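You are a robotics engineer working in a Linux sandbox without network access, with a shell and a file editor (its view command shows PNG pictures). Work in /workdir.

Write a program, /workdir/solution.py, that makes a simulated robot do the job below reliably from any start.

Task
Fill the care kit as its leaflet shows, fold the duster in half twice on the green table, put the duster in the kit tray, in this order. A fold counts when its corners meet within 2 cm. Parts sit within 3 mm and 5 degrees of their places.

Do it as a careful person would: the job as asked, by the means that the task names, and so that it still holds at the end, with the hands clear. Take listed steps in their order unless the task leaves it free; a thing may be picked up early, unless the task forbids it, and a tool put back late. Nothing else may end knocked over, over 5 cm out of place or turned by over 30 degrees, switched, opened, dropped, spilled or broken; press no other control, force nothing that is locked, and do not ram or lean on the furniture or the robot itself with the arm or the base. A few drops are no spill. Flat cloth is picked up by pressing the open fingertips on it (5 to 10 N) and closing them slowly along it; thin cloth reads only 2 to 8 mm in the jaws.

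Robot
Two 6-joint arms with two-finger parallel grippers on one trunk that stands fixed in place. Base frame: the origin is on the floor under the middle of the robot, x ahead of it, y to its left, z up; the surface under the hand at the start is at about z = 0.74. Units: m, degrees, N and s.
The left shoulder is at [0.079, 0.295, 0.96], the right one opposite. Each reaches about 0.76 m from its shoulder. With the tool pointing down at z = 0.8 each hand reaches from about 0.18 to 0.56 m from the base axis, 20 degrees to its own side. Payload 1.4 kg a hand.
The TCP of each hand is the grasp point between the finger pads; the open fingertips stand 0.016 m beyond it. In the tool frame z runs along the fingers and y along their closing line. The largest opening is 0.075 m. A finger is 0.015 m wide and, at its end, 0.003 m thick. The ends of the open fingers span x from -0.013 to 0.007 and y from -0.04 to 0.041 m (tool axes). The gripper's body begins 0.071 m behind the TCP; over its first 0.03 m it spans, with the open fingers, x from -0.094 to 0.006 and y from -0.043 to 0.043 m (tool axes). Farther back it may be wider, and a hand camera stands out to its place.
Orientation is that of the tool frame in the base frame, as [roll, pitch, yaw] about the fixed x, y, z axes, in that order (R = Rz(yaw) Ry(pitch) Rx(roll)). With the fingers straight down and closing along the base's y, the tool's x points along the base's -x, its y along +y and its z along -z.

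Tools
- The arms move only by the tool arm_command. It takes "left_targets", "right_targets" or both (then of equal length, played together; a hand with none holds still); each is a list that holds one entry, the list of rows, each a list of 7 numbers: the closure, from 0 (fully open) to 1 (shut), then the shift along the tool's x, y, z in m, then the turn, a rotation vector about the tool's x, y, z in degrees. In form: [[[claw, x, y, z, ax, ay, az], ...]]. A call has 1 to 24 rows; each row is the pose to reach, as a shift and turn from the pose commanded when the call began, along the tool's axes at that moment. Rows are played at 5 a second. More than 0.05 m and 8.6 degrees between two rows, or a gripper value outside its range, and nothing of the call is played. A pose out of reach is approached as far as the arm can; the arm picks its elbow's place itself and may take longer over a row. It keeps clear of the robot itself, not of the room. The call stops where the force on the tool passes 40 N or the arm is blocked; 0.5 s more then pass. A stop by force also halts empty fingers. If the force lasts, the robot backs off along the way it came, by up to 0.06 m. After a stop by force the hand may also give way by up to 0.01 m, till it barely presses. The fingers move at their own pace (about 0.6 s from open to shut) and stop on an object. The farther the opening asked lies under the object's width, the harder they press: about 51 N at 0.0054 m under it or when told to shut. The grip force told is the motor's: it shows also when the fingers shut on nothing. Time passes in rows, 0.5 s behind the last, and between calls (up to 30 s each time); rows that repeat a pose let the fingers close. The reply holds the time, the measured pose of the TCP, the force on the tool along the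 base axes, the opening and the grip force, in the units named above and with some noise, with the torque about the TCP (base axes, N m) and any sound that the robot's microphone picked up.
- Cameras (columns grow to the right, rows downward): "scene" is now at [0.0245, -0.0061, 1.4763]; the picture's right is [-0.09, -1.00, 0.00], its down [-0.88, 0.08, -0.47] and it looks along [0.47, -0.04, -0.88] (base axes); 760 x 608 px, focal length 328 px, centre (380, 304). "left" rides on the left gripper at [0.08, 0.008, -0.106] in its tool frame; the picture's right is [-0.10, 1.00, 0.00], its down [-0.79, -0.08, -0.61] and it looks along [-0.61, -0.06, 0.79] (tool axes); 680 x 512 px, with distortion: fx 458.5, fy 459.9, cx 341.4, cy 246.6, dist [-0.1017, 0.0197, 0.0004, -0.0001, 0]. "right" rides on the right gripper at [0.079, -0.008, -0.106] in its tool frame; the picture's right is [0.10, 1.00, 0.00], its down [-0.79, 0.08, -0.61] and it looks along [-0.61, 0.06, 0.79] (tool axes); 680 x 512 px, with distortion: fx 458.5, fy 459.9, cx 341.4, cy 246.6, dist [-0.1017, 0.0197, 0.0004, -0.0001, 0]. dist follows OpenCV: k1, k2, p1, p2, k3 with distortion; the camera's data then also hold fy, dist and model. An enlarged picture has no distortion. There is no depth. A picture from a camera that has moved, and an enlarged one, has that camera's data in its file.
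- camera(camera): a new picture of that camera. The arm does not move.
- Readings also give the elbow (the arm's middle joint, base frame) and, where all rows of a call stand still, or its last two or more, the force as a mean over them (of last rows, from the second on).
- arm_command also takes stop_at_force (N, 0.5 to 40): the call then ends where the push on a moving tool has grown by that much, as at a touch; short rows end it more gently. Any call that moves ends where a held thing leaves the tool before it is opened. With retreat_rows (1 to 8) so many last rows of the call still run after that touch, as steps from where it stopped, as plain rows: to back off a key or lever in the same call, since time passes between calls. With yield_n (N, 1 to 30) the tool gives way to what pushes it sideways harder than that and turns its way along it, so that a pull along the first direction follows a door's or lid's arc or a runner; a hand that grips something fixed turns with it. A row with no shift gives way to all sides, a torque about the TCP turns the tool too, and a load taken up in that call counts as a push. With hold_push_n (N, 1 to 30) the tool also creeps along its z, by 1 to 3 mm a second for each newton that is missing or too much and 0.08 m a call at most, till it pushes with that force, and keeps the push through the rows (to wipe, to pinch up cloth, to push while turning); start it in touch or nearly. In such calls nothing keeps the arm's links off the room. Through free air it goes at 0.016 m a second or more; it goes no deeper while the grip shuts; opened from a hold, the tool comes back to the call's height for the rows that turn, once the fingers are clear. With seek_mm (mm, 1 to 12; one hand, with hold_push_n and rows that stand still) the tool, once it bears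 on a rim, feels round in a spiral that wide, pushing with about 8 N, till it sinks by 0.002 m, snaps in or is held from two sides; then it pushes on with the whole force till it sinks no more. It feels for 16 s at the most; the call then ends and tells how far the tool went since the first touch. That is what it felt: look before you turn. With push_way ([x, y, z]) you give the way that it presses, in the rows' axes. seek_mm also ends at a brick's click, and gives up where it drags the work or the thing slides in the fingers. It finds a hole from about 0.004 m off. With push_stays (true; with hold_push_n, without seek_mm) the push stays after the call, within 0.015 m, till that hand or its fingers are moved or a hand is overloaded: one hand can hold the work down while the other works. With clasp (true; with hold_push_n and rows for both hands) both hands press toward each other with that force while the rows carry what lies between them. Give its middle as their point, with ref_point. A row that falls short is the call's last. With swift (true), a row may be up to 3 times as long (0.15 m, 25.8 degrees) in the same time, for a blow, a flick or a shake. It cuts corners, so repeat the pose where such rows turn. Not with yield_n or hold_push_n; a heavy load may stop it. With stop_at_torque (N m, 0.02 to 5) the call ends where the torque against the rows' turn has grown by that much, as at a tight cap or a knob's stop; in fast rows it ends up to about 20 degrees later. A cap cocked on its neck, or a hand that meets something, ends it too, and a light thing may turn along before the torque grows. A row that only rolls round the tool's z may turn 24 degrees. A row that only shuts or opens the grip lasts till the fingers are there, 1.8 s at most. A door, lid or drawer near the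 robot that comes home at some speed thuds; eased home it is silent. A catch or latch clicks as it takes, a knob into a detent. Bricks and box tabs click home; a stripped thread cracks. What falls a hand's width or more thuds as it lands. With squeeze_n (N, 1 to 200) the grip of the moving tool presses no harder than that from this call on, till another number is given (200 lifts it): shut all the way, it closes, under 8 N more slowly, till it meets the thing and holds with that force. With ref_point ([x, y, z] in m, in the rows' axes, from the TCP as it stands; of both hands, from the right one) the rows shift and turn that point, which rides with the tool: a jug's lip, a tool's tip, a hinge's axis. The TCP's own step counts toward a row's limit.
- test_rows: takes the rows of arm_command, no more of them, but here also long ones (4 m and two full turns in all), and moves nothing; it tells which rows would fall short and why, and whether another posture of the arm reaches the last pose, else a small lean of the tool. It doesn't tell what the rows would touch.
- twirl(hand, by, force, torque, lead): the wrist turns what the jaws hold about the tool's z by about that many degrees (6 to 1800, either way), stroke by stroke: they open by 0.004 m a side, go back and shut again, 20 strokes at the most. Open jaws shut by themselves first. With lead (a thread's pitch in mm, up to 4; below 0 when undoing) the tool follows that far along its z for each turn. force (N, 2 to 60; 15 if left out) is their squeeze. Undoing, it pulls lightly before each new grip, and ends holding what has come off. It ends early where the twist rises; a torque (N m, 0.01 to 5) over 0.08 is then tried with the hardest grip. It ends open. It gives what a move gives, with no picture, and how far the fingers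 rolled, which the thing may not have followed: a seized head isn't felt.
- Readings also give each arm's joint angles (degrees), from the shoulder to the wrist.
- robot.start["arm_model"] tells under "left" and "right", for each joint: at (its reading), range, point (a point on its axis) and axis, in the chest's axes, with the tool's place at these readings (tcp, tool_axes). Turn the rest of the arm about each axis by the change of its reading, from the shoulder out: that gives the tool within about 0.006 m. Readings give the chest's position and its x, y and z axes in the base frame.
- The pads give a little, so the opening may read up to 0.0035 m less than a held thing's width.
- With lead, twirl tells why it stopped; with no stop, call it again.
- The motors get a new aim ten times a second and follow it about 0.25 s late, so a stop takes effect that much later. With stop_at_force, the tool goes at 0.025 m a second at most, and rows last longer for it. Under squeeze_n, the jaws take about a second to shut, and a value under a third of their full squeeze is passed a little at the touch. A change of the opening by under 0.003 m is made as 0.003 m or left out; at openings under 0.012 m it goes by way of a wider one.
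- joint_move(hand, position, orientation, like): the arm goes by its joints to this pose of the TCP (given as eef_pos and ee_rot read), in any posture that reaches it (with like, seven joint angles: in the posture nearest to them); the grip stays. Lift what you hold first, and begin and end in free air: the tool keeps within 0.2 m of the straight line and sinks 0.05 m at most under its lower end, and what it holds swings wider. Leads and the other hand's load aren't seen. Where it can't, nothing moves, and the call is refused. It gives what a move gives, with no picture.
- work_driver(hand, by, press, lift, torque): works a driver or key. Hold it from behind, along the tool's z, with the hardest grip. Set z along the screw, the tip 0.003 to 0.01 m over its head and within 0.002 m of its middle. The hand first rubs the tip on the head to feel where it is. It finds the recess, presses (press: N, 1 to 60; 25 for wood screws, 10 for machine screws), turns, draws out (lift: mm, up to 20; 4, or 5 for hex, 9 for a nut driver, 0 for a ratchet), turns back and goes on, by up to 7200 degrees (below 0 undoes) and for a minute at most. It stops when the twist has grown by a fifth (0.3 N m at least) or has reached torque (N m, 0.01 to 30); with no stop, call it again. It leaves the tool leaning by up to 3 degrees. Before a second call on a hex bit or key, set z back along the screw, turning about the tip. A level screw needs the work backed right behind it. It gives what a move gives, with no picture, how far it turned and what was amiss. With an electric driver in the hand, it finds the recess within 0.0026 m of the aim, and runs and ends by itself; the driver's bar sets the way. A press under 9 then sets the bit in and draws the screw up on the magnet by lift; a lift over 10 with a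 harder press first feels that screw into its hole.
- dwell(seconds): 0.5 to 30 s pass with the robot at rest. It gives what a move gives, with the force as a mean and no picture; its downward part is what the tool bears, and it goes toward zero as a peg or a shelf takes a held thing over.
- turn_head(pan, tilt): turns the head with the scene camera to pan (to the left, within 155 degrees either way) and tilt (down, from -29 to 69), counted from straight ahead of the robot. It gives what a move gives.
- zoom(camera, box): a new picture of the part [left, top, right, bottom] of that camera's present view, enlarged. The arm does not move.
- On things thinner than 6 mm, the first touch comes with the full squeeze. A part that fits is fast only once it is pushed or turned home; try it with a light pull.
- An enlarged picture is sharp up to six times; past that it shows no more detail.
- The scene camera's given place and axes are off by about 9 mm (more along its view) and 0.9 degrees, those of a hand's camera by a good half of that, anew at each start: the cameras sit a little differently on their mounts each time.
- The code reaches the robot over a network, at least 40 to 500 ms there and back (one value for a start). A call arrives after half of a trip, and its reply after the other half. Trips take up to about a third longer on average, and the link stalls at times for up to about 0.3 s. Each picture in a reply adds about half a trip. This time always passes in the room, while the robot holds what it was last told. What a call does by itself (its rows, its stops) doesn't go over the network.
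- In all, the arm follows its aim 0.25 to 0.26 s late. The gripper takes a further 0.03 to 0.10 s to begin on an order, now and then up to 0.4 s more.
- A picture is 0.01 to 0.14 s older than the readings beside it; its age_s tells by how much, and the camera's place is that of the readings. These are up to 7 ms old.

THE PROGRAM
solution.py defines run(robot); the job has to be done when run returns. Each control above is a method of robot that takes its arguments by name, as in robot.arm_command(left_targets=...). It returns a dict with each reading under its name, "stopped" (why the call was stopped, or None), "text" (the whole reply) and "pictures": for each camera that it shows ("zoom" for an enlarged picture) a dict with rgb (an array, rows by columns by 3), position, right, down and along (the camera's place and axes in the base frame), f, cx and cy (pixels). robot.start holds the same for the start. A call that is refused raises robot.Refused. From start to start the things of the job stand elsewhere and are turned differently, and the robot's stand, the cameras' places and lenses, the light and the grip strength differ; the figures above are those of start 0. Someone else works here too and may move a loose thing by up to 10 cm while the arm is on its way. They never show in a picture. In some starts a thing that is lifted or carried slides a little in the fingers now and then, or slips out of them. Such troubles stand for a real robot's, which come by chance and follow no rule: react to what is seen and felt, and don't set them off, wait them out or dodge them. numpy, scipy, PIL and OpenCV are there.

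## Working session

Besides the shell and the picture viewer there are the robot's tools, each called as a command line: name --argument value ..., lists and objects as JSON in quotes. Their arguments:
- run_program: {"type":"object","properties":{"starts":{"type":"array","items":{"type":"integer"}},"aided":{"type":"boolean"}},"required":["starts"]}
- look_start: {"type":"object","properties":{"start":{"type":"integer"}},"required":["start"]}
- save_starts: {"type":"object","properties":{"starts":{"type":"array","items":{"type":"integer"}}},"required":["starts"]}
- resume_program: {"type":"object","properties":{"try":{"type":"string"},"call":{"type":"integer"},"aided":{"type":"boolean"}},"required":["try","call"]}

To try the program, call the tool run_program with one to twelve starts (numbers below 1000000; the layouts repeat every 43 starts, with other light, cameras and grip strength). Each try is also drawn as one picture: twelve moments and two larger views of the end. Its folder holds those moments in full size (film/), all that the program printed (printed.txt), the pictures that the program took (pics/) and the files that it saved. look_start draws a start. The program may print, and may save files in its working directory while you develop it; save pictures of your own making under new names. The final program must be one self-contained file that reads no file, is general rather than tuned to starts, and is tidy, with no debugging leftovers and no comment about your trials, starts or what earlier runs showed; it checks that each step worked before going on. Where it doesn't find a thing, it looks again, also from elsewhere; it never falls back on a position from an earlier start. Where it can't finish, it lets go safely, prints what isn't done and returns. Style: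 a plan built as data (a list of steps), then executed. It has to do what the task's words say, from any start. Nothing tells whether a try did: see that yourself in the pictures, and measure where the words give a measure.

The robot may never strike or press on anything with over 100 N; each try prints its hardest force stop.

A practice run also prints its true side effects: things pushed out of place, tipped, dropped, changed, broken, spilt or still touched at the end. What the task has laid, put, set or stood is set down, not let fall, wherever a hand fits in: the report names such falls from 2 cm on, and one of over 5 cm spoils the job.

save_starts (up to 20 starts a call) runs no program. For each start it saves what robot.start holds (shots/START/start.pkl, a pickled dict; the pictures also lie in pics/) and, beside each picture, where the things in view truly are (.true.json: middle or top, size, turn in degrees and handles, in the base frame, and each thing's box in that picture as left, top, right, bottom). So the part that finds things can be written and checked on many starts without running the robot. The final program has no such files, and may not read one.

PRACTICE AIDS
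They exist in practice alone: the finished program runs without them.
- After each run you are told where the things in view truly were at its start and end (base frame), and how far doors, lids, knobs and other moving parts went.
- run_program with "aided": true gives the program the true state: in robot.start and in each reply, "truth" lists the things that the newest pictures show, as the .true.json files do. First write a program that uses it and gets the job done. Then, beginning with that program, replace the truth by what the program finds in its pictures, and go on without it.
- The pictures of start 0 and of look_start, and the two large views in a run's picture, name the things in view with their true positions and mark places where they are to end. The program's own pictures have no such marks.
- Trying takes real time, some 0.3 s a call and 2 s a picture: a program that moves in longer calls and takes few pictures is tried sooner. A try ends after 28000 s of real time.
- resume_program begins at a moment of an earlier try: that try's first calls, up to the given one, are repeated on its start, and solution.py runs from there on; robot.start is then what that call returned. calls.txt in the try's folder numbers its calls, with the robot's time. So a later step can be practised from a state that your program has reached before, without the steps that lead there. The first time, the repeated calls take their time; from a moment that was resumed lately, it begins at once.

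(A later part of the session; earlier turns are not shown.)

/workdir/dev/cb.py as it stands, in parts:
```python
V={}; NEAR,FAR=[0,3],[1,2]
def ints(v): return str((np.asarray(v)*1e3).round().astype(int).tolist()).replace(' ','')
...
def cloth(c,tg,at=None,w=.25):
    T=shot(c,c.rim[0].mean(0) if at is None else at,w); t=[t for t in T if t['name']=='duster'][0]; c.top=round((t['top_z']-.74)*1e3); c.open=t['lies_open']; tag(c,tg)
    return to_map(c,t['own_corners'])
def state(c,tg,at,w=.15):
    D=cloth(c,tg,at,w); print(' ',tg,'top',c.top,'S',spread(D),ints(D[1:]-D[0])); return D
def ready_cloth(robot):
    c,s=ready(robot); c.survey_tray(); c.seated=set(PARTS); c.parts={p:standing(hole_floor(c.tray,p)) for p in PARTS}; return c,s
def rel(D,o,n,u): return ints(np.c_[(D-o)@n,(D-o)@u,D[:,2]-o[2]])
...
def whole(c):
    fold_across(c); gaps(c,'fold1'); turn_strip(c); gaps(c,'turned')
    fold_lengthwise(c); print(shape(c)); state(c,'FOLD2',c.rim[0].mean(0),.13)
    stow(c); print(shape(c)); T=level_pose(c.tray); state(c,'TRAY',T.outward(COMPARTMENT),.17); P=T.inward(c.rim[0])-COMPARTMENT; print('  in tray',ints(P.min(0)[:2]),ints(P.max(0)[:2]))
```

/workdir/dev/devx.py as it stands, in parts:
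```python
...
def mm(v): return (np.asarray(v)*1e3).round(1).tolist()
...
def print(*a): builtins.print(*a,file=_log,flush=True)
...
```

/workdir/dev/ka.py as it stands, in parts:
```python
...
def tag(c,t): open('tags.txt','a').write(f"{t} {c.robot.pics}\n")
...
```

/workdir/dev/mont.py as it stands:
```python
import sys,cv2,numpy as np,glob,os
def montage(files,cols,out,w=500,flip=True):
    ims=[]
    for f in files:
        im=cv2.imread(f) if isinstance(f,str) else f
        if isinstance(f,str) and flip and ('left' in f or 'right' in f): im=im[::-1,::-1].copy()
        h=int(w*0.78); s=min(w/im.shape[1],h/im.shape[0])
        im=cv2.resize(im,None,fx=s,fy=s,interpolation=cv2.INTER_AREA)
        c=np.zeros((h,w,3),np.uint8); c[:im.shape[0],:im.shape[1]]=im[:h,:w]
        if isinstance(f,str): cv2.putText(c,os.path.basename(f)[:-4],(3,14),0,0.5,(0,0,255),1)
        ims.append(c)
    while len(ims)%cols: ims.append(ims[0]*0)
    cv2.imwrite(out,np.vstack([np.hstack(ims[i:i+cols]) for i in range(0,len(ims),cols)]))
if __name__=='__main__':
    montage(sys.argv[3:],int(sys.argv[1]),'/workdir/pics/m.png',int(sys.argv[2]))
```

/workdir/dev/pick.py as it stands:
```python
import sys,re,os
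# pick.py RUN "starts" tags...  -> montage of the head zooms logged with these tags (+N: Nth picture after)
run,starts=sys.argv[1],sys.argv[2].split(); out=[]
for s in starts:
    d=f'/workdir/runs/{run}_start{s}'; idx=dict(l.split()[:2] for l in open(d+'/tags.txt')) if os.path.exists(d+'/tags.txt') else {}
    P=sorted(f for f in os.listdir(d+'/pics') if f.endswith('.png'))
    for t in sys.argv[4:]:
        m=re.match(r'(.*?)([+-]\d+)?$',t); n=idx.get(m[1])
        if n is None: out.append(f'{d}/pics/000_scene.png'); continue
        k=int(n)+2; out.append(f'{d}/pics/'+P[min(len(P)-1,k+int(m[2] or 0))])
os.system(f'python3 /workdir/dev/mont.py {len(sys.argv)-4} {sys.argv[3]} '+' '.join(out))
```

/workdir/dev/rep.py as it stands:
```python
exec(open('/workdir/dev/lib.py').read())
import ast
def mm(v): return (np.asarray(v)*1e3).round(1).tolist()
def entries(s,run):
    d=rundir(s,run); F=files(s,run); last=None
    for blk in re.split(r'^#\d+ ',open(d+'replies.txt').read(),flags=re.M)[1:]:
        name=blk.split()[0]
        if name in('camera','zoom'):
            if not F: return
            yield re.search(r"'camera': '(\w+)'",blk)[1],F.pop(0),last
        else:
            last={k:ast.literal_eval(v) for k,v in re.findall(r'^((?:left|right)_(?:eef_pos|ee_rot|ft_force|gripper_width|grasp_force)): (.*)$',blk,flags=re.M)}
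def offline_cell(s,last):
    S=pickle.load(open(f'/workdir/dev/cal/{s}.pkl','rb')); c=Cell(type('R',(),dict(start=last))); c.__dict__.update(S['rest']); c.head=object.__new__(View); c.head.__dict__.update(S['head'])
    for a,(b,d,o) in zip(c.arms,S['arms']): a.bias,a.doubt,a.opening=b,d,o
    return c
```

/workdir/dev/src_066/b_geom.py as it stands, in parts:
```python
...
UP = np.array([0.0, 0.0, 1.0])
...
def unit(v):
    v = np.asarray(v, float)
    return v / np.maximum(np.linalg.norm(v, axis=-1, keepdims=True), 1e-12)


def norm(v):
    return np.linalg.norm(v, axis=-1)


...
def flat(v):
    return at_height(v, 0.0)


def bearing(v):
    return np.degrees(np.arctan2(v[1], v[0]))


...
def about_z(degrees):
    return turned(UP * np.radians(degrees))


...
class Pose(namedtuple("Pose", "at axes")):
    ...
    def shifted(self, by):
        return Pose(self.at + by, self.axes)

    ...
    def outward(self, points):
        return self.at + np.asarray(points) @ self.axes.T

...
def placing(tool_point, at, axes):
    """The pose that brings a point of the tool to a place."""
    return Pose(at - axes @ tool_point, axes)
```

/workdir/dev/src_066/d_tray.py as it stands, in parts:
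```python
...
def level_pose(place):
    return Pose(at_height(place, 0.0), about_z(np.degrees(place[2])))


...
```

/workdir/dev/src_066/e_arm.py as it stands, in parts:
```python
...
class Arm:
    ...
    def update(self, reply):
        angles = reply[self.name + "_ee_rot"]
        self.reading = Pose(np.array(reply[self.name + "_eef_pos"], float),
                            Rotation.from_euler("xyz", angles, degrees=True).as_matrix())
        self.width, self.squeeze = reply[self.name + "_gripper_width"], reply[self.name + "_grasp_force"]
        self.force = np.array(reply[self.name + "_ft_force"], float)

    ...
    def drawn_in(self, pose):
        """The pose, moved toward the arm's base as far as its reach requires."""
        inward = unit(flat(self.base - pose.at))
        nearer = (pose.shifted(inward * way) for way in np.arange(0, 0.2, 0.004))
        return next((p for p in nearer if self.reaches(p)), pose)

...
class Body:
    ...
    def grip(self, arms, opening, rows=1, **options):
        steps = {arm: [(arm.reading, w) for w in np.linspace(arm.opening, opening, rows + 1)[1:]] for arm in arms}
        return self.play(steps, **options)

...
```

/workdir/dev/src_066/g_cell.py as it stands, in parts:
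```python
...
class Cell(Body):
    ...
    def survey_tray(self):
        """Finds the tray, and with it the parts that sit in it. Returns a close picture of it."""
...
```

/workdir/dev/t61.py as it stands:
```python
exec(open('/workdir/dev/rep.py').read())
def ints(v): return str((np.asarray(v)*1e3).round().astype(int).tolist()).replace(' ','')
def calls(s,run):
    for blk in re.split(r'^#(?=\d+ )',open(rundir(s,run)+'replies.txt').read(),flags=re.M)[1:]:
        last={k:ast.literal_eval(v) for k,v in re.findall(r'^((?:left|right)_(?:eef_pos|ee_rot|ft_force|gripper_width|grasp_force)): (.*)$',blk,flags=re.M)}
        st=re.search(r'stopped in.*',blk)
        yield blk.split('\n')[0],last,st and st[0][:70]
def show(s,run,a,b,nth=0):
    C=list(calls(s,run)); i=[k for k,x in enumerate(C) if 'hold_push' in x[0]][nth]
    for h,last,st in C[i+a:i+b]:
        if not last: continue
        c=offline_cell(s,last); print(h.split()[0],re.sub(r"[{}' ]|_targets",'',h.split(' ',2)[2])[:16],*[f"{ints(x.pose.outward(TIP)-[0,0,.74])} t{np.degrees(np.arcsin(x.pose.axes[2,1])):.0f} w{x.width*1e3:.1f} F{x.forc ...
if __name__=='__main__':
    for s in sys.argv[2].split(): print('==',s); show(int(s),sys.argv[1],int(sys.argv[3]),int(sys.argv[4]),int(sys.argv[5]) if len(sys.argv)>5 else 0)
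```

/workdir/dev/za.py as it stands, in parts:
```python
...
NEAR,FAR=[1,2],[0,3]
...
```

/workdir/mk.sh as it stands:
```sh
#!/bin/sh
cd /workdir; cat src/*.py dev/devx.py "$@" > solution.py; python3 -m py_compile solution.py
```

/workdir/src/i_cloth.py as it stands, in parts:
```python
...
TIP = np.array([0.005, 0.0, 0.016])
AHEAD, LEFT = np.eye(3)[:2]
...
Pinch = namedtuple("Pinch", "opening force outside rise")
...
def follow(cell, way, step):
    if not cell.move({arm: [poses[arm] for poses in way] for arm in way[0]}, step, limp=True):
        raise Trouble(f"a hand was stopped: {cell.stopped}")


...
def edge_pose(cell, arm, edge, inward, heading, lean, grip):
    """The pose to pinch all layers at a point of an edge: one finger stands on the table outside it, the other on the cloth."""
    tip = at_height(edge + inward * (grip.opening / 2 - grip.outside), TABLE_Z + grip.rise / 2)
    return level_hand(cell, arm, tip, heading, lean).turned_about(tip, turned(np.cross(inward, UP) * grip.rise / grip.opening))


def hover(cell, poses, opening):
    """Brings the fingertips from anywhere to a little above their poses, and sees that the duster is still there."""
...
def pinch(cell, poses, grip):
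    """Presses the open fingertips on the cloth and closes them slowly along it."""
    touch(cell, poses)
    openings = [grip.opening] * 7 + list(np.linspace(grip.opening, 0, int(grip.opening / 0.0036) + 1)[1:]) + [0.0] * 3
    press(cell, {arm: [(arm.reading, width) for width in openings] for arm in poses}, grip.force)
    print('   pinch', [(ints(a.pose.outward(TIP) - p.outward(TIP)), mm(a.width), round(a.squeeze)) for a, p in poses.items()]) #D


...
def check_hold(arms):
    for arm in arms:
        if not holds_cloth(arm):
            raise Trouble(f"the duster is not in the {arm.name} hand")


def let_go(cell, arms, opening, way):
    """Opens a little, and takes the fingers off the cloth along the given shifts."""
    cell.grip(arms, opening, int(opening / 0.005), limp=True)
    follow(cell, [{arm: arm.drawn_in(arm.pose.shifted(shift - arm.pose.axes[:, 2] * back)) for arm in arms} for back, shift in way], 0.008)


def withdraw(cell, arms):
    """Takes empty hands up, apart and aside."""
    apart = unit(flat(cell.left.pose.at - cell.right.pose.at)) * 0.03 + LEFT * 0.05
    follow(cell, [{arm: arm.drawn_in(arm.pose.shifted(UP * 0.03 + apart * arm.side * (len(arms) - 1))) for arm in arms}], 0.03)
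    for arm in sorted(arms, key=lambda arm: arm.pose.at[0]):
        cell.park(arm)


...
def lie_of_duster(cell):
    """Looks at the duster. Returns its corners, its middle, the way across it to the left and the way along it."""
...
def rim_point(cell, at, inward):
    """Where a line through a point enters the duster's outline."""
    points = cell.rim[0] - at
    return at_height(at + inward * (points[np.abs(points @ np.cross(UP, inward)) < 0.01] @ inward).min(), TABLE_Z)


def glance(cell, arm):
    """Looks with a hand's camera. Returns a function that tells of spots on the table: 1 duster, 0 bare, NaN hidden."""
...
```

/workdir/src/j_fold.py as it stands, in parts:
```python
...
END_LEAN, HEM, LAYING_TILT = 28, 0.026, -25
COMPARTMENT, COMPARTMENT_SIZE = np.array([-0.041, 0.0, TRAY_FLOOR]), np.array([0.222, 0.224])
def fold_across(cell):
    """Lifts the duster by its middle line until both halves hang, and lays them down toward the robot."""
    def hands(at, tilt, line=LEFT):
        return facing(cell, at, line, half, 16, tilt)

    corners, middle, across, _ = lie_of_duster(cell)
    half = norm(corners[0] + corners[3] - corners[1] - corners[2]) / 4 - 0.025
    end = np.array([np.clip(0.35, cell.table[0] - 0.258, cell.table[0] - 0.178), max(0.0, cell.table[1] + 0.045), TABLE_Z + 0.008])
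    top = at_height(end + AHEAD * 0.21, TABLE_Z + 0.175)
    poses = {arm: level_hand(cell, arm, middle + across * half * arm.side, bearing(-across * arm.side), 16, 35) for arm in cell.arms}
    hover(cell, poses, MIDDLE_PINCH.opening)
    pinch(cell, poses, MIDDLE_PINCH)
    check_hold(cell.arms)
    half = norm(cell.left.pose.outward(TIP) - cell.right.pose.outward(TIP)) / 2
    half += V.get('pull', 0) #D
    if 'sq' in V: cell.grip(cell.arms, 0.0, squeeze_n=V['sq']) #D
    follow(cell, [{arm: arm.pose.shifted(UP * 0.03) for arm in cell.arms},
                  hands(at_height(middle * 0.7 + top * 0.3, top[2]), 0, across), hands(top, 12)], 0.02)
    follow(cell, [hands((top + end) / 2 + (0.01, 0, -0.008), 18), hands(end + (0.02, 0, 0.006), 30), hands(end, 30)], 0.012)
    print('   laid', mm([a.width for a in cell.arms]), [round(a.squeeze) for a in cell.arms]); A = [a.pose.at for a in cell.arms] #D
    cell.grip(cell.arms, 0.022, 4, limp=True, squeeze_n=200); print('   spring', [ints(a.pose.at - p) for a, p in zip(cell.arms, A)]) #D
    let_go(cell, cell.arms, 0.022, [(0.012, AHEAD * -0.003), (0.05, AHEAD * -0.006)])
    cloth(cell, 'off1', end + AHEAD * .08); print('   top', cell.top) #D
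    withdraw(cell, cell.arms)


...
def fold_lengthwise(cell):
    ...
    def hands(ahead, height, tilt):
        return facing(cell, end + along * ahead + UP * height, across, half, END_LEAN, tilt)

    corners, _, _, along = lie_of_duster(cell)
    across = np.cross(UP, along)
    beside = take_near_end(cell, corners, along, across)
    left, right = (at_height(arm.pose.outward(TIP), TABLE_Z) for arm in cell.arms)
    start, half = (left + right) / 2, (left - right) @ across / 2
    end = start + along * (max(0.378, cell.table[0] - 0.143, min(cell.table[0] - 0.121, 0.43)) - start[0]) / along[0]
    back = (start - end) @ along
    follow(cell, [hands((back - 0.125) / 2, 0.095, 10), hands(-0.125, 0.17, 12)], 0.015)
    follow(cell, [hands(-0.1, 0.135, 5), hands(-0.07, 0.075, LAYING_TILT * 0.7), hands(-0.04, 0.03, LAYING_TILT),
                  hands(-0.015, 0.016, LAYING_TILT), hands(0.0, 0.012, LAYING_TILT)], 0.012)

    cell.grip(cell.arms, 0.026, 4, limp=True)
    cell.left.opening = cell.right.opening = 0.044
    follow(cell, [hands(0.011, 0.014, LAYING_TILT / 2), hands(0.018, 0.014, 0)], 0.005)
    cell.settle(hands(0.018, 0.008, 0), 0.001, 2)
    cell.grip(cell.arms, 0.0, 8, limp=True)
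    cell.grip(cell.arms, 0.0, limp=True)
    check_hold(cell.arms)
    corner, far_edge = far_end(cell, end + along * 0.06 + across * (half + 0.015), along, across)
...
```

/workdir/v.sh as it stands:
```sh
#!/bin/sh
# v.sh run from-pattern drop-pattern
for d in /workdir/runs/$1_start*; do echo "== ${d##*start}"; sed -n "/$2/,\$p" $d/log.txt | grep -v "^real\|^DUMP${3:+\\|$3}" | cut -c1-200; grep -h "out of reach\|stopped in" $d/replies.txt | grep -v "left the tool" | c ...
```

```bash
cd /workdir && ./v.sh 069 '^V' 'bare\|edge \|left behind\|far edge' | cut -c1-170; python3 dev/pick.py 069 "14 22 10 9 0" 300 FOLD2 nip nipped across TRAY
```

```text
== 0
V {'pull': 0.001, 'sq': 200, 'along': -0.04, 'H': 0.07}
   pinch [('[4,-1,-1]', 1.8, 48), ('[2,1,-1]', 1.8, 51)]
   laid [1.8, 1.8] [48, 51]
   spring ['[1,1,1]', '[1,-2,0]']
   top 16
fold1 GAPS [-4,-5] [1,-4] angle -90 sides [321,157,328,156] box 332x164 fill 0.91 at 419,33
turned GAPS [1,-5] [3,1] angle -3 sides [159,318,160,324] box 167x328 fill 0.91 at 435,17
   pinch [('[10,-7,-1]', 3.5, 36), ('[8,8,-1]', 3.5, 51)]
  held [[-1,15,1],[-1,10,2]]
  regrip [2.0, 2.0] held [[1,13,15],[1,8,14]] beside 15.9 far [[1,-2,0],[1,1,1]] at 58.7 skew 0.7
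  relaid [[7,11,41],[25,6,1],[26,6,2],[7,6,40]] tip [0,1,27] tilt -21
sides [165,151,159,154] box 171x156 fill 0.93 at 398,10
  FOLD2 top 22 S 10.0 [[-4,-5,-4],[-3,-5,-3],[6,-5,-3]]
   pinch [('[2,6,-3]', 6.0, 25)]
  nipped top 34 S 11.0 [[-5,-3,-4],[-4,-2,-3],[6,-3,-3]]
  up top 102 S 10.2 [[-4,-3,-2],[-4,-2,-1],[6,-2,0]]
  across top 104 S 14.9 [[-13,7,-2],[-12,7,-1],[0,4,-1]]
  laid top 47 S 16.0 [[-14,5,-6],[-12,5,-5],[-1,3,-6]]
sides [174,126,157,153] box 160x170 fill 0.89 at 384,-293
  TRAY top 38 S 16.6 [[-15,5,-5],[-13,5,-4],[-1,3,-4]]
  in tray [-99,-109] [69,76]
== 10
V {'pull': 0.001, 'sq': 200, 'along': 0, 'H': 0.07}
   pinch [('[2,0,1]', 1.9, 58), ('[1,1,-2]', 1.9, 58)]
   laid [1.9, 1.9] [58, 58]
   spring ['[1,1,1]', '[0,-1,0]']
   top 16
fold1 GAPS [-4,-6] [0,-5] angle -89 sides [322,157,328,154] box 332x164 fill 0.91 at 425,71
turned GAPS [1,-4] [5,0] angle -2 sides [158,320,161,324] box 167x330 fill 0.91 at 483,54
   pinch [('[9,-6,0]', 3.3, 58), ('[8,7,-2]', 2.6, 58)]
  held [[-1,16,0],[-1,12,1]]
  regrip [1.9, 8.5] held [[2,6,12],[2,11,12]] beside 16.9 far [[7,-20,0],[-11,2,0]] at 49.2 skew 5.7
  relaid [[7,5,40],[24,-5,1],[9,19,1],[7,10,40]] tip [2,-1,30] tilt -23
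sides [173,145,152,153] box 157x174 fill 0.89 at 441,47
  FOLD2 top 25 S 28.6 [[1,-12,-12],[-16,11,-12],[3,1,-6]]
   pinch [('[1,1,-3]', 3.0, 18)]
  nipped top 42 S 29.2 [[6,-6,-15],[-12,17,-15],[3,4,-11]]
  up top 104 S 28.2 [[-5,-2,-1],[-13,25,-1],[-2,7,0]]
  across top 112 S 32.8 [[-22,13,-5],[-18,27,-5],[-3,6,-1]]
  laid top 56 S 31.6 [[-19,12,-6],[-17,26,-6],[-1,7,-2]]
sides [179,144,179,144] box 165x182 fill 0.88 at 434,-254
  TRAY top 40 S 32.2 [[-20,12,-6],[-18,26,-6],[-2,7,-1]]
  in tray [-90,-110] [87,82]
== 14
V {'pull': 0.001, 'sq': 20, 'along': 0, 'H': 0.07}
   pinch [('[3,0,-1]', 1.8, 56), ('[1,4,-3]', 1.6, 56)]
   laid [2.1, 1.9] [24, 24]
   spring ['[1,0,1]', '[1,1,1]']
   top 17
fold1 GAPS [-4,-6] [-1,-6] angle -90 sides [320,160,329,158] box 333x166 fill 0.89 at 432,66
turned GAPS [2,-7] [7,0] angle -6 sides [159,313,160,323] box 166x325 fill 0.92 at 515,47
   pinch [('[9,-5,-2]', 2.9, 56), ('[10,9,-2]', 2.7, 56)]
  held [[1,12,2],[1,6,4]]
  regrip [1.8, 1.9] held [[2,14,11],[2,6,12]] beside 16.7 far [[3,0,0],[4,1,1]] at 49.5 skew 5.7
  relaid [[2,13,38],[28,16,1],[29,16,2],[3,5,39]] tip [0,0,28] tilt -9
sides [164,152,154,153] box 164x160 fill 0.94 at 456,33
  FOLD2 top 24 S 16.1 [[1,8,-13],[2,8,-12],[6,-7,-10]]
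   pinch [('[1,2,-3]', 2.1, 19)]
  nipped top 38 S 55.2 [[-18,51,-11],[-17,51,-10],[-12,29,-8]]
  up top 101 S 144.2 [[-61,130,-13],[-60,129,-13],[-15,30,-10]]
  across top 108 S 211.0 [[-113,178,-9],[-108,176,-9],[-23,49,11]]
  laid top 54 S 207.3 [[-136,156,-12],[-133,152,-11],[-33,45,0]]
sides [254,98,205,156] box 231x201 fill 0.67 at 477,-222
  TRAY top 39 S 207.3 [[-136,156,-12],[-133,151,-11],[-33,45,0]]
  in tray [-71,-113] [112,164]
== 22
V {'pull': 0.003, 'sq': 20, 'along': 0.04, 'H': 0.07}
   pinch [('[2,0,2]', 2.0, 46), ('[1,1,-1]', 1.7, 52)]
   laid [2.0, 2.0] [24, 23]
   spring ['[-3,3,-1]', '[0,-5,-1]']
   top 16
fold1 GAPS [-2,-8] [2,-4] angle -90 sides [322,157,327,153] box 332x163 fill 0.91 at 385,69
turned GAPS [5,-3] [4,1] angle -4 sides [157,319,160,325] box 166x330 fill 0.91 at 404,53
   pinch [('[4,-5,1]', 4.0, 22), ('[7,8,-1]', 3.0, 56)]
  held [[0,16,-2],[0,15,2]]
  regrip [1.7, 2.0] held [[1,17,14],[2,14,12]] beside 16.1 far [[0,0,0],[2,4,1]] at 72.7 skew 1.0
  relaid [[8,17,40],[24,14,1],[27,16,2],[8,15,38]] tip [1,0,28] tilt -24
sides [163,148,159,154] box 168x156 fill 0.91 at 377,40
  FOLD2 top 27 S 11.4 [[-8,0,-3],[-5,1,-2],[3,-3,-2]]
   pinch [('[1,1,-2]', 10.2, 34)]
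  nipped top 32 S 13.6 [[-9,10,-2],[-6,10,-1],[2,6,-1]]
  up top 90 S 154.2 [[-24,152,0],[-20,149,0],[-7,0,0]]
  across top 94 S 269.5 [[-95,252,-2],[-82,249,-18],[-80,66,-13]]
  laid top 54 S 219.8 [[-14,211,-18],[-27,217,-18],[-86,72,-13]]
sides [271,154,215,76] box 154x281 fill 0.62 at 420,-175
  TRAY top 53 S 217.0 [[-15,208,-18],[-28,214,-18],[-86,69,-13]]
  in tray [16,-81] [169,209]
== 28
V {'pull': 0.001, 'sq': 20, 'along': 0.04, 'H': 0.07}
   pinch [('[2,-1,0]', 1.8, 60), ('[1,1,-2]', 1.7, 60)]
   laid [2.2, 2.0] [19, 20]
   spring ['[0,2,0]', '[-1,-2,0]']
   top 16
fold1 GAPS [-3,-7] [0,-7] angle -89 sides [321,158,330,155] box 333x165 fill 0.90 at 422,19
turned GAPS [3,-5] [6,0] angle -3 sides [161,315,160,326] box 167x328 fill 0.92 at 441,1
   pinch [('[8,-8,0]', 3.0, 60), ('[8,7,-2]', 3.6, 24)]
  held [[-1,15,2],[-1,11,4]]
  regrip [1.8, 1.9] held [[1,16,14],[1,9,14]] beside 17.9 far [[7,-21,0],[-9,2,0]] at 46.6 skew 5.7
  relaid [[7,14,42],[29,-4,1],[17,20,1],[7,7,41]] tip [2,0,29] tilt -23
sides [170,157,162,153] box 165x172 fill 0.92 at 404,12
  FOLD2 top 28 S 31.6 [[19,-24,-8],[6,0,-8],[17,-5,-4]]
   pinch [('[0,2,-3]', 3.7, 19)]
  nipped top 32 S 27.7 [[9,-12,-6],[-3,13,-6],[8,5,-2]]
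  up top 82 S 27.7 [[6,-20,-4],[0,7,-4],[10,-5,-2]]
  across top 91 S 19.1 [[5,-15,-5],[3,4,-5],[11,-11,-2]]
  laid top 38 S 18.2 [[3,-6,-5],[0,12,-5],[8,-2,-2]]
sides [169,159,148,146] box 170x165 fill 0.90 at 407,-289
  TRAY top 31 S 18.2 [[4,-8,-6],[1,10,-6],[9,-4,-3]]
  in tray [-77,-89] [105,98]
== 9
V {'pull': 0.003, 'sq': 20, 'along': 0.055, 'H': 0.06}
   pinch [('[0,1,0]', 1.9, 52), ('[2,5,-1]', 1.8, 46)]
   laid [2.1, 1.9] [19, 19]
   spring ['[1,2,1]', '[0,-3,0]']
   top 15
fold1 GAPS [-3,-13] [-11,-12] angle -91 sides [311,140,336,156] box 335x161 fill 0.91 at 420,134
turned GAPS [8,-6] [13,-12] angle -5 sides [159,319,147,328] box 162x328 fill 0.92 at 498,119
   pinch [('[9,-4,0]', 2.2, 58), ('[8,8,-2]', 5.1, 42)]
  held [[-1,16,1],[-1,4,30]]
  regrip [1.5, 1.9] held [[0,16,13],[23,6,-5]] beside 15.5 far [[-5,5,0],[0,2,0]] at 62.3 skew 1.3
  relaid [[4,15,41],[20,19,1],[23,17,1],[35,-29,1]] tip [2,0,30] tilt -14
sides [163,147,150,161] box 165x160 fill 0.92 at 444,108
  FOLD2 top 26 S 50.2 [[-15,14,-2],[-12,12,-2],[-4,-35,-2]]
   pinch [('[3,4,-2]', 2.7, 58)]
  nipped top 34 S 57.1 [[-23,27,0],[-19,23,1],[-12,-29,0]]
  up top 87 S 57.0 [[-17,31,0],[-14,26,1],[-16,-26,0]]
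  across top 91 S 56.1 [[-11,26,-15],[-7,20,-15],[-14,-30,-15]]
  laid top 48 S 53.0 [[-13,25,-22],[-10,22,-22],[-11,-28,-22]]
sides [163,154,142,175] box 166x178 fill 0.87 at 483,-181
  TRAY top 47 S 51.1 [[-12,23,-21],[-9,22,-21],[-9,-28,-21]]
  in tray [-70,-104] [137,103]
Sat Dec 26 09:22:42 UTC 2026
```

View /workdir/pics/m.png

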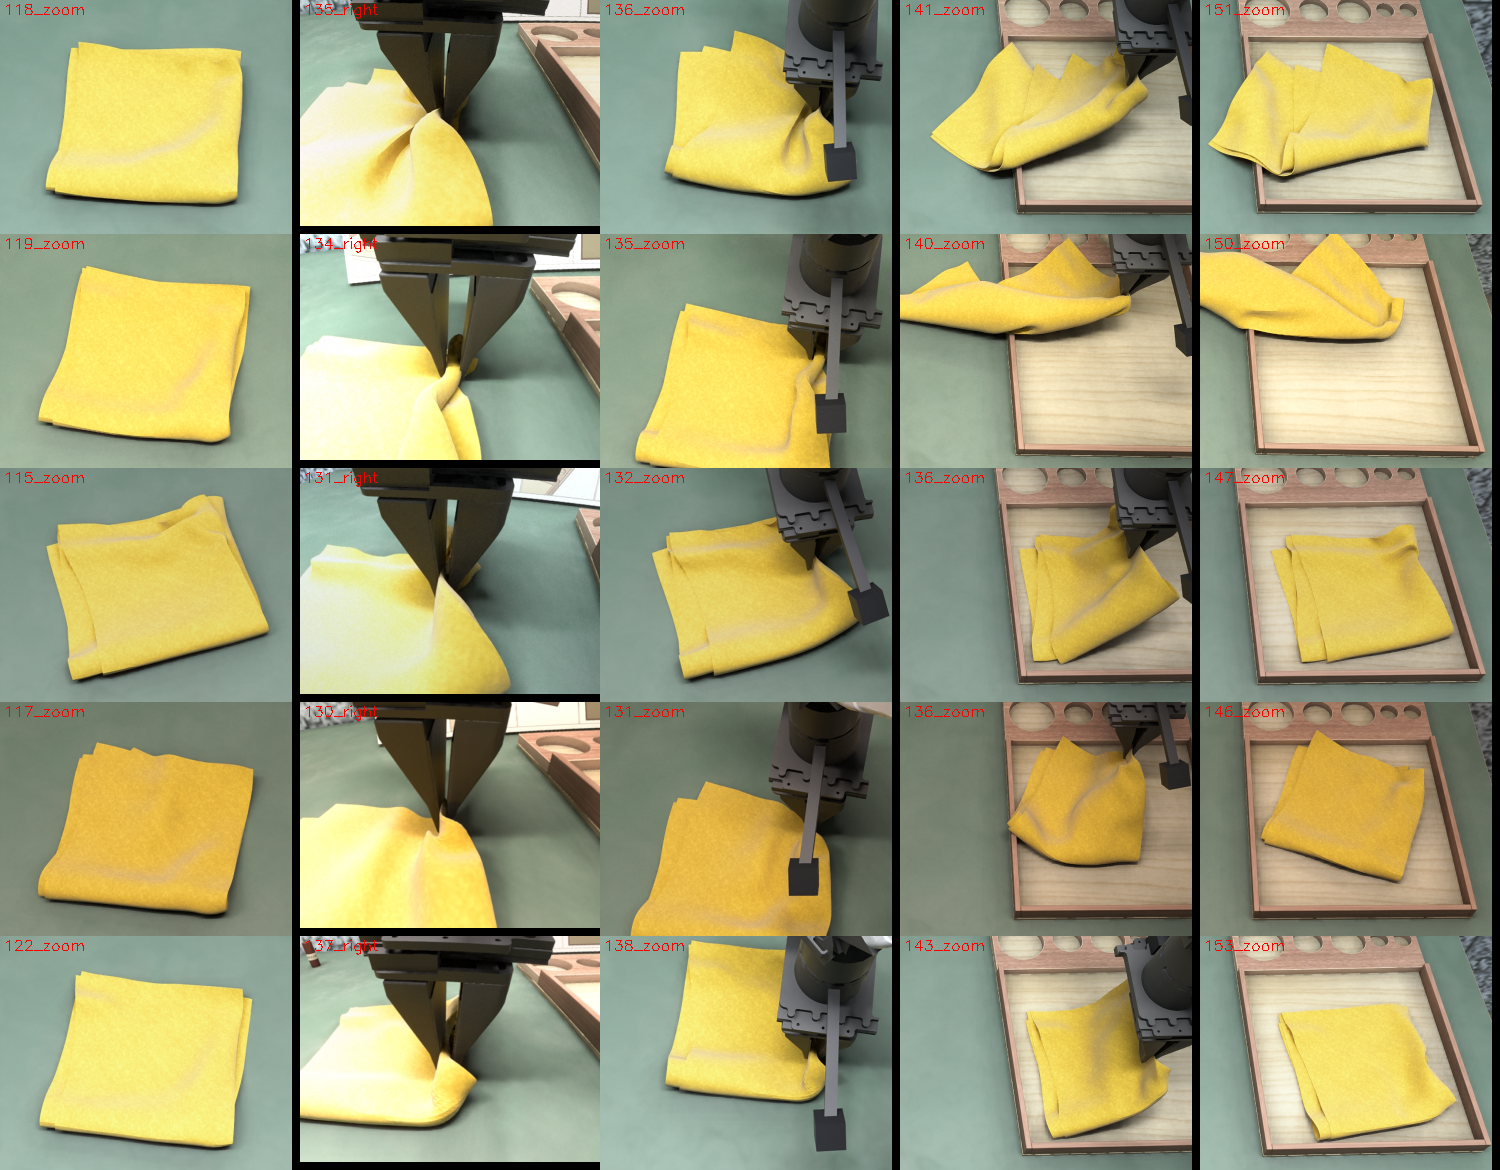

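```bash
cd /workdir && python3 dev/pick.py 069 "10 28 14 0" 300 leftlift0 rightlift0 lifted far regrip
```

```text
(no output)
```

View /workdir/pics/m.png

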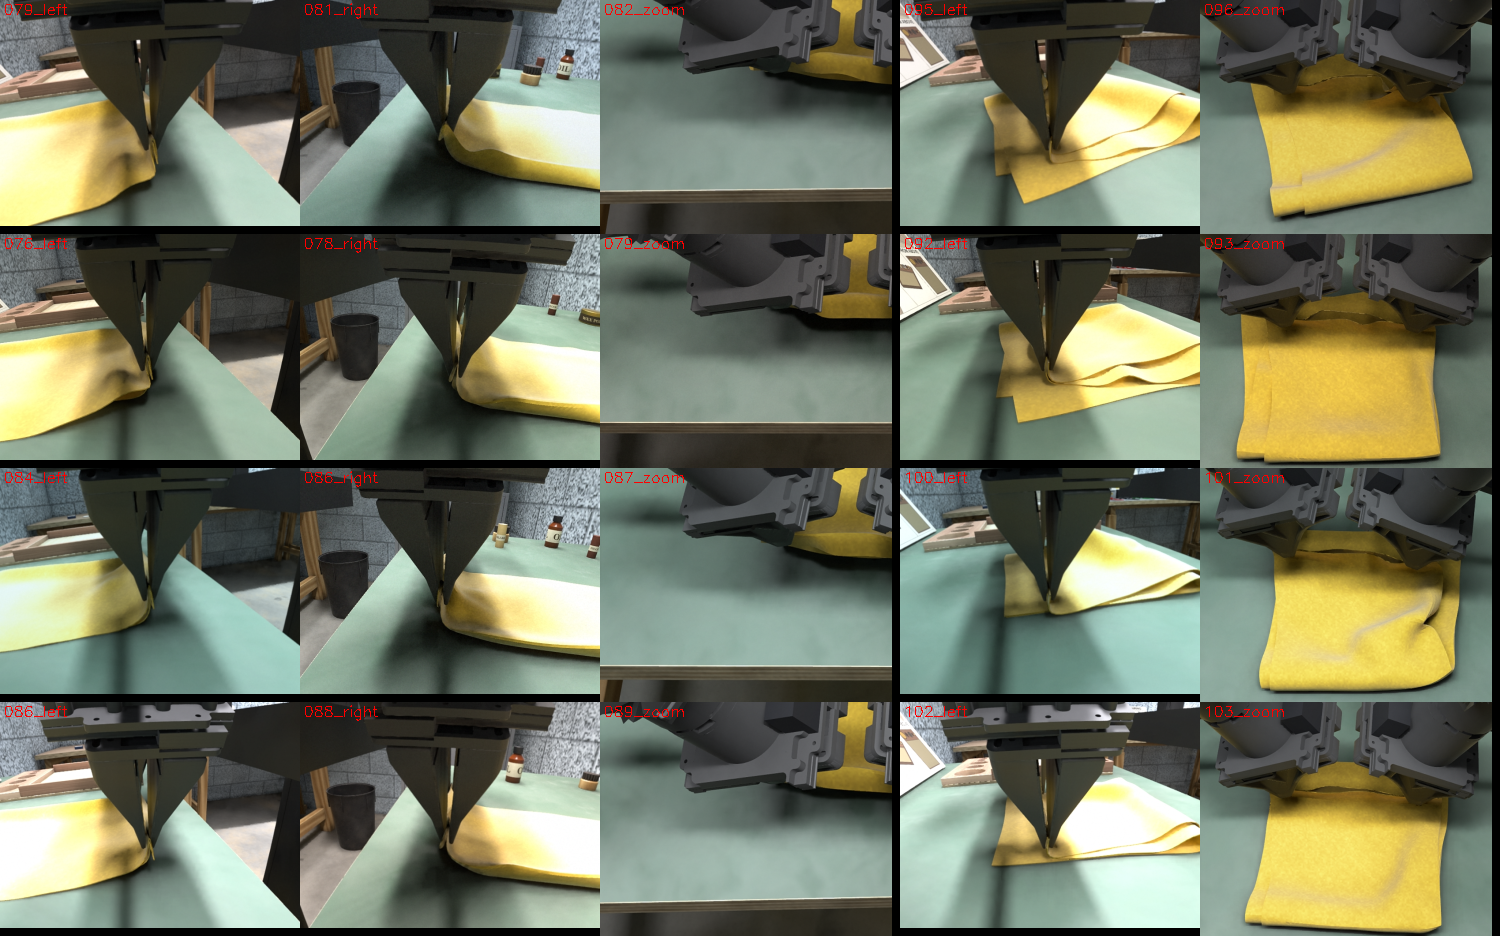

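```bash
cd /workdir && python3 dev/pick.py 069 "22 14 0" 480 nip nipped up; python3 dev/t61.py 069 "22 14 0" -1 1 5 2>&1 | cut -c1-200 | tail -20
```

```text
== 22
108 right:23,hold_pu [129,562,226] t-0 w35.6 F[0, -1, 0] [411,-29,0] t4 w25.4 F[0, 0, 4] stopped in row 13 (right hand): the held thing left the tool; the comm
109 right:10,hold_pu [129,562,226] t-0 w35.6 F[0, 0, 0] [412,-28,0] t4 w10.2 F[2, 1, 10] 
== 14
Traceback (most recent call last):
  File "/workdir/dev/t61.py", line 14, in <module>
    for s in sys.argv[2].split(): print('==',s); show(int(s),sys.argv[1],int(sys.argv[3]),int(sys.argv[4]),int(sys.argv[5]) if len(sys.argv)>5 else 0)
                                                 ~~~~^^^^^^^^^^^^^^^^^^^^^^^^^^^^^^^^^^^^^^^^^^^^^^^^^^^^^^^^^^^^^^^^^^^^^^^^^^^^^^^^^^^^^^^^^^^^^^^^^
  File "/workdir/dev/t61.py", line 9, in show
    C=list(calls(s,run)); i=[k for k,x in enumerate(C) if 'hold_push' in x[0]][nth]
                            ~~~~~~~~~~~~~~~~~~~~~~~~~~~~~~~~~~~~~~~~~~~~~~~~~~^^^^^
IndexError: list index out of range
```

View /workdir/pics/m.png

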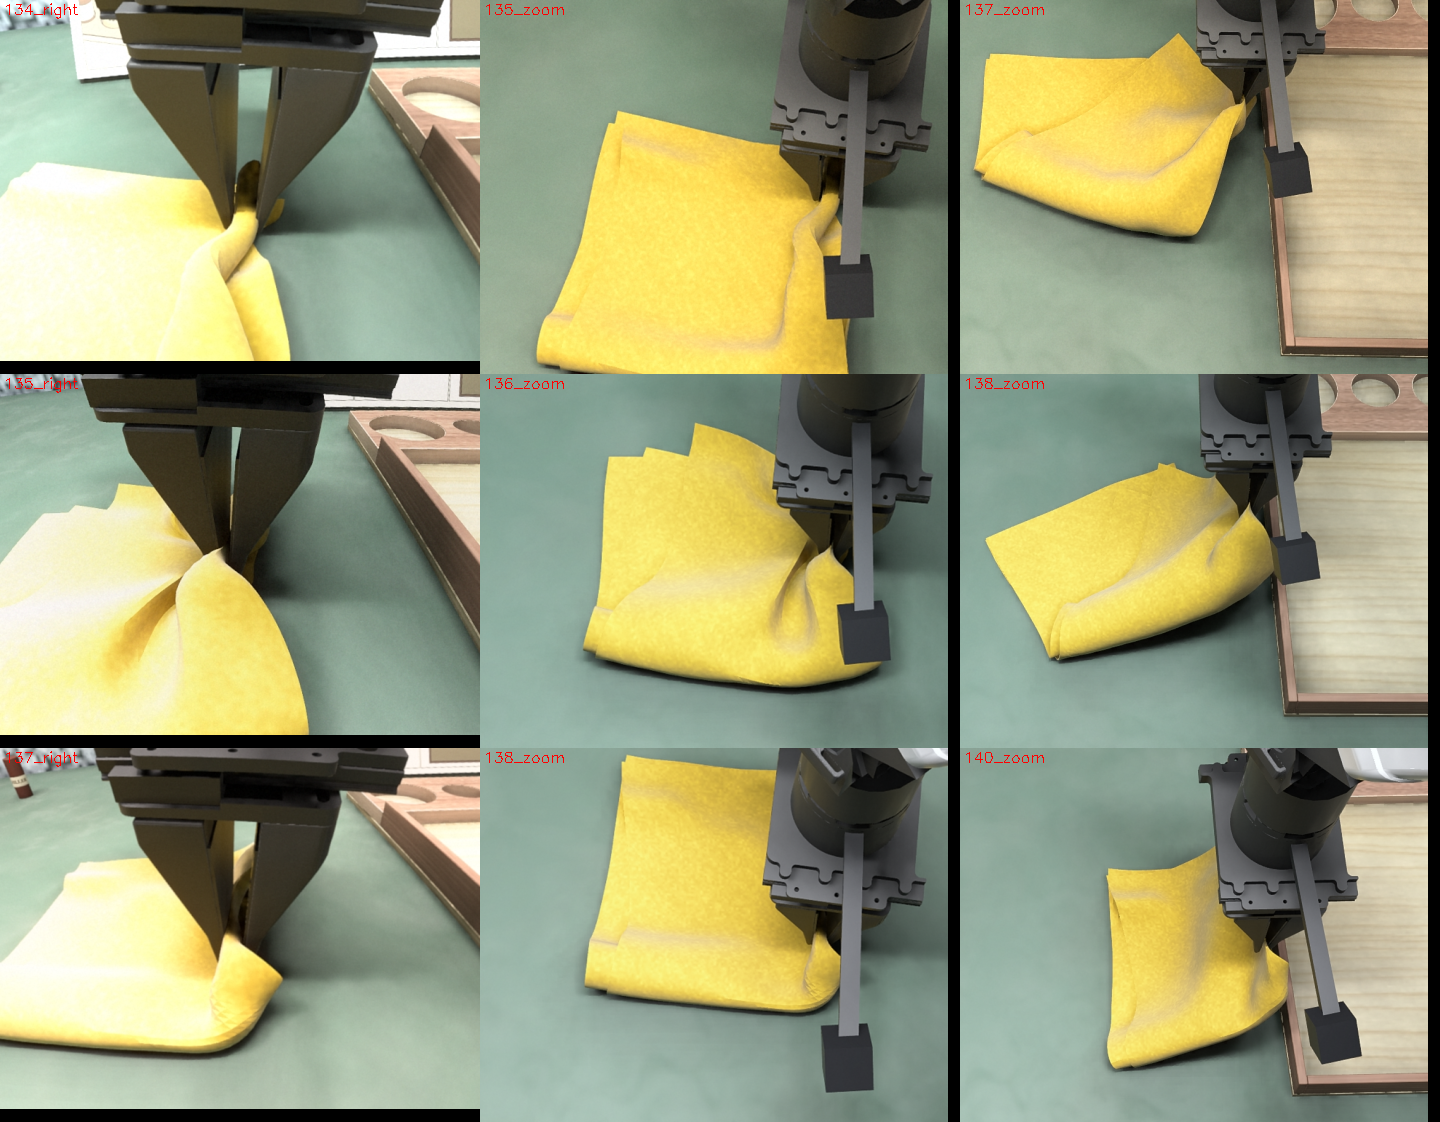

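```bash
cd /workdir
python3 - <<'E'
p='/workdir/src/j_fold.py'; s=open(p).read()
s=s.replace("""    half = norm(cell.left.pose.outward(TIP) - cell.right.pose.outward(TIP)) / 2
    half += V.get('pull', 0) #D
    if 'sq' in V: cell.grip(cell.arms, 0.0, squeeze_n=V['sq']) #D
""","""    half = norm(cell.left.pose.outward(TIP) - cell.right.pose.outward(TIP)) / 2 + 0.001
""")
s=s.replace("""    print('   laid', mm([a.width for a in cell.arms]), [round(a.squeeze) for a in cell.arms]); A = [a.pose.at for a in cell.arms] #D
    cell.grip(cell.arms, 0.022, 4, limp=True, squeeze_n=200); print('   spring', [ints(a.pose.at - p) for a, p in zip(cell.arms, A)]) #D
""","")
s=s.replace("""    cloth(cell, 'off1', end + AHEAD * .08); print('   top', cell.top) #D
""","")
s=s.replace("""    follow(cell, [hands((back - 0.125) / 2, 0.095, 10), hands(-0.125, 0.17, 12)], 0.015)
    follow(cell, [hands(-0.1, 0.135, 5), hands(-0.07, 0.075, LAYING_TILT * 0.7), hands(-0.04, 0.03, LAYING_TILT),
                  hands(-0.015, 0.016, LAYING_TILT), hands(0.0, 0.012, LAYING_TILT)], 0.012)
""","""    print('  back', mm(back), 'half', mm(half)) #D
    for k, (ahead, height, tilt) in enumerate([((back - .125) / 2, .095, 10), (-.125, .17, 12), (-.1, .135, 5), (-.07, .075, -17), (-.04, .03, -25), (0, .012, -25)]): #D
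        follow(cell, [hands(ahead, height, tilt)], .013); D = cloth(cell, f'f{k}', end, .2); print('   f', k, rel(D[FAR], end + across * half, along, across)[:], end_=1) #D
        if k in (1, 3): glance(cell, cell.left); tag(cell, f'fl{k}'); glance(cell, cell.right); tag(cell, f'fr{k}') #D
""")
s=s.replace(", end_=1)",")")
open(p,'w').write(s)
E
cat > dev/cc.py <<'E'
def stow(cell):
    cell.survey_tray(); arm,tray=cell.right,level_pose(cell.tray)
    corners,middle,across,_=lie_of_duster(cell); along=np.cross(across,UP); H=V['H']; mode=V['mode']; grip=Pinch(V.get('w',.046),7,.008,.003)
    if mode=='A': inward=across; at=corners[1]+along*.03; head=bearing(across)-90; lean=10
    if mode=='B': inward=along; at=corners[1]+across*.025; head=bearing(across); lean=16
    if mode=='C': inward=unit(along+across); at=corners[1]; head=bearing(inward)-90; lean=0
    pose=edge_pose(cell,arm,rim_point(cell,at,inward),inward,head,lean,grip)
    hover(cell,{arm:pose},grip.opening); pinch(cell,{arm:pose},grip); check_hold([arm])
    glance(cell,arm); tag(cell,'nip'); state(cell,'nipped',middle,.13)
    pose=arm.pose; tip=pose.outward(TIP); turn=bearing(tray.axes[:,0])-bearing(along)
    goal=tray.outward(COMPARTMENT)+about_z(turn)@flat(tip-middle)
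    d=unit(tray.axes[:,0]+tray.axes[:,1]) if H>.2 else tray.axes[:,1]
    def hand(p,extra=0): return {arm:arm.drawn_in(placing(TIP,p,about_z(turn+extra)@pose.axes))}
    T=V.get('turn',0); over=goal+d*.8*min(H,.22)+UP*H
    follow(cell,[{arm:pose.shifted(UP*.02)},hand(tip+UP*H*.6+(d*.3*H if H>.2 else -d*.01)),hand(tip+UP*H+(d*.5*H if H>.2 else -d*.03),T*.5)],.008)
    state(cell,'up',tray.outward(COMPARTMENT+LEFT*.17),.17)
    follow(cell,[hand((tip+UP*H+over)/2,T),hand(over,T)],.008)
    state(cell,'across',tray.outward(COMPARTMENT+LEFT*.07),.17)
    follow(cell,[hand(goal+d*(.8*h-.006)+UP*h,T*h/H) for h in (.22,.17,.12,.07,.035,.016,.008) if h<H],.008)
    state(cell,'laid',tray.outward(COMPARTMENT),.17)
    let_go(cell,[arm],.03,[(.012,UP*0),(.05,UP*0)]); withdraw(cell,[arm])
def experiment(robot):
    c,s=ready_cloth(robot)
    V.update({14:dict(mode='A',H=.12),28:dict(mode='A',H=.07,turn=15),10:dict(mode='B',H=.07),22:dict(mode='C',H=.12),0:dict(mode='C',H=.26),9:dict(mode='C',H=.07)}[s]); print('V',V)
    whole(c)
E
./mk.sh dev/ka.py dev/cb.py dev/cc.py
```

```text
(no output)
```

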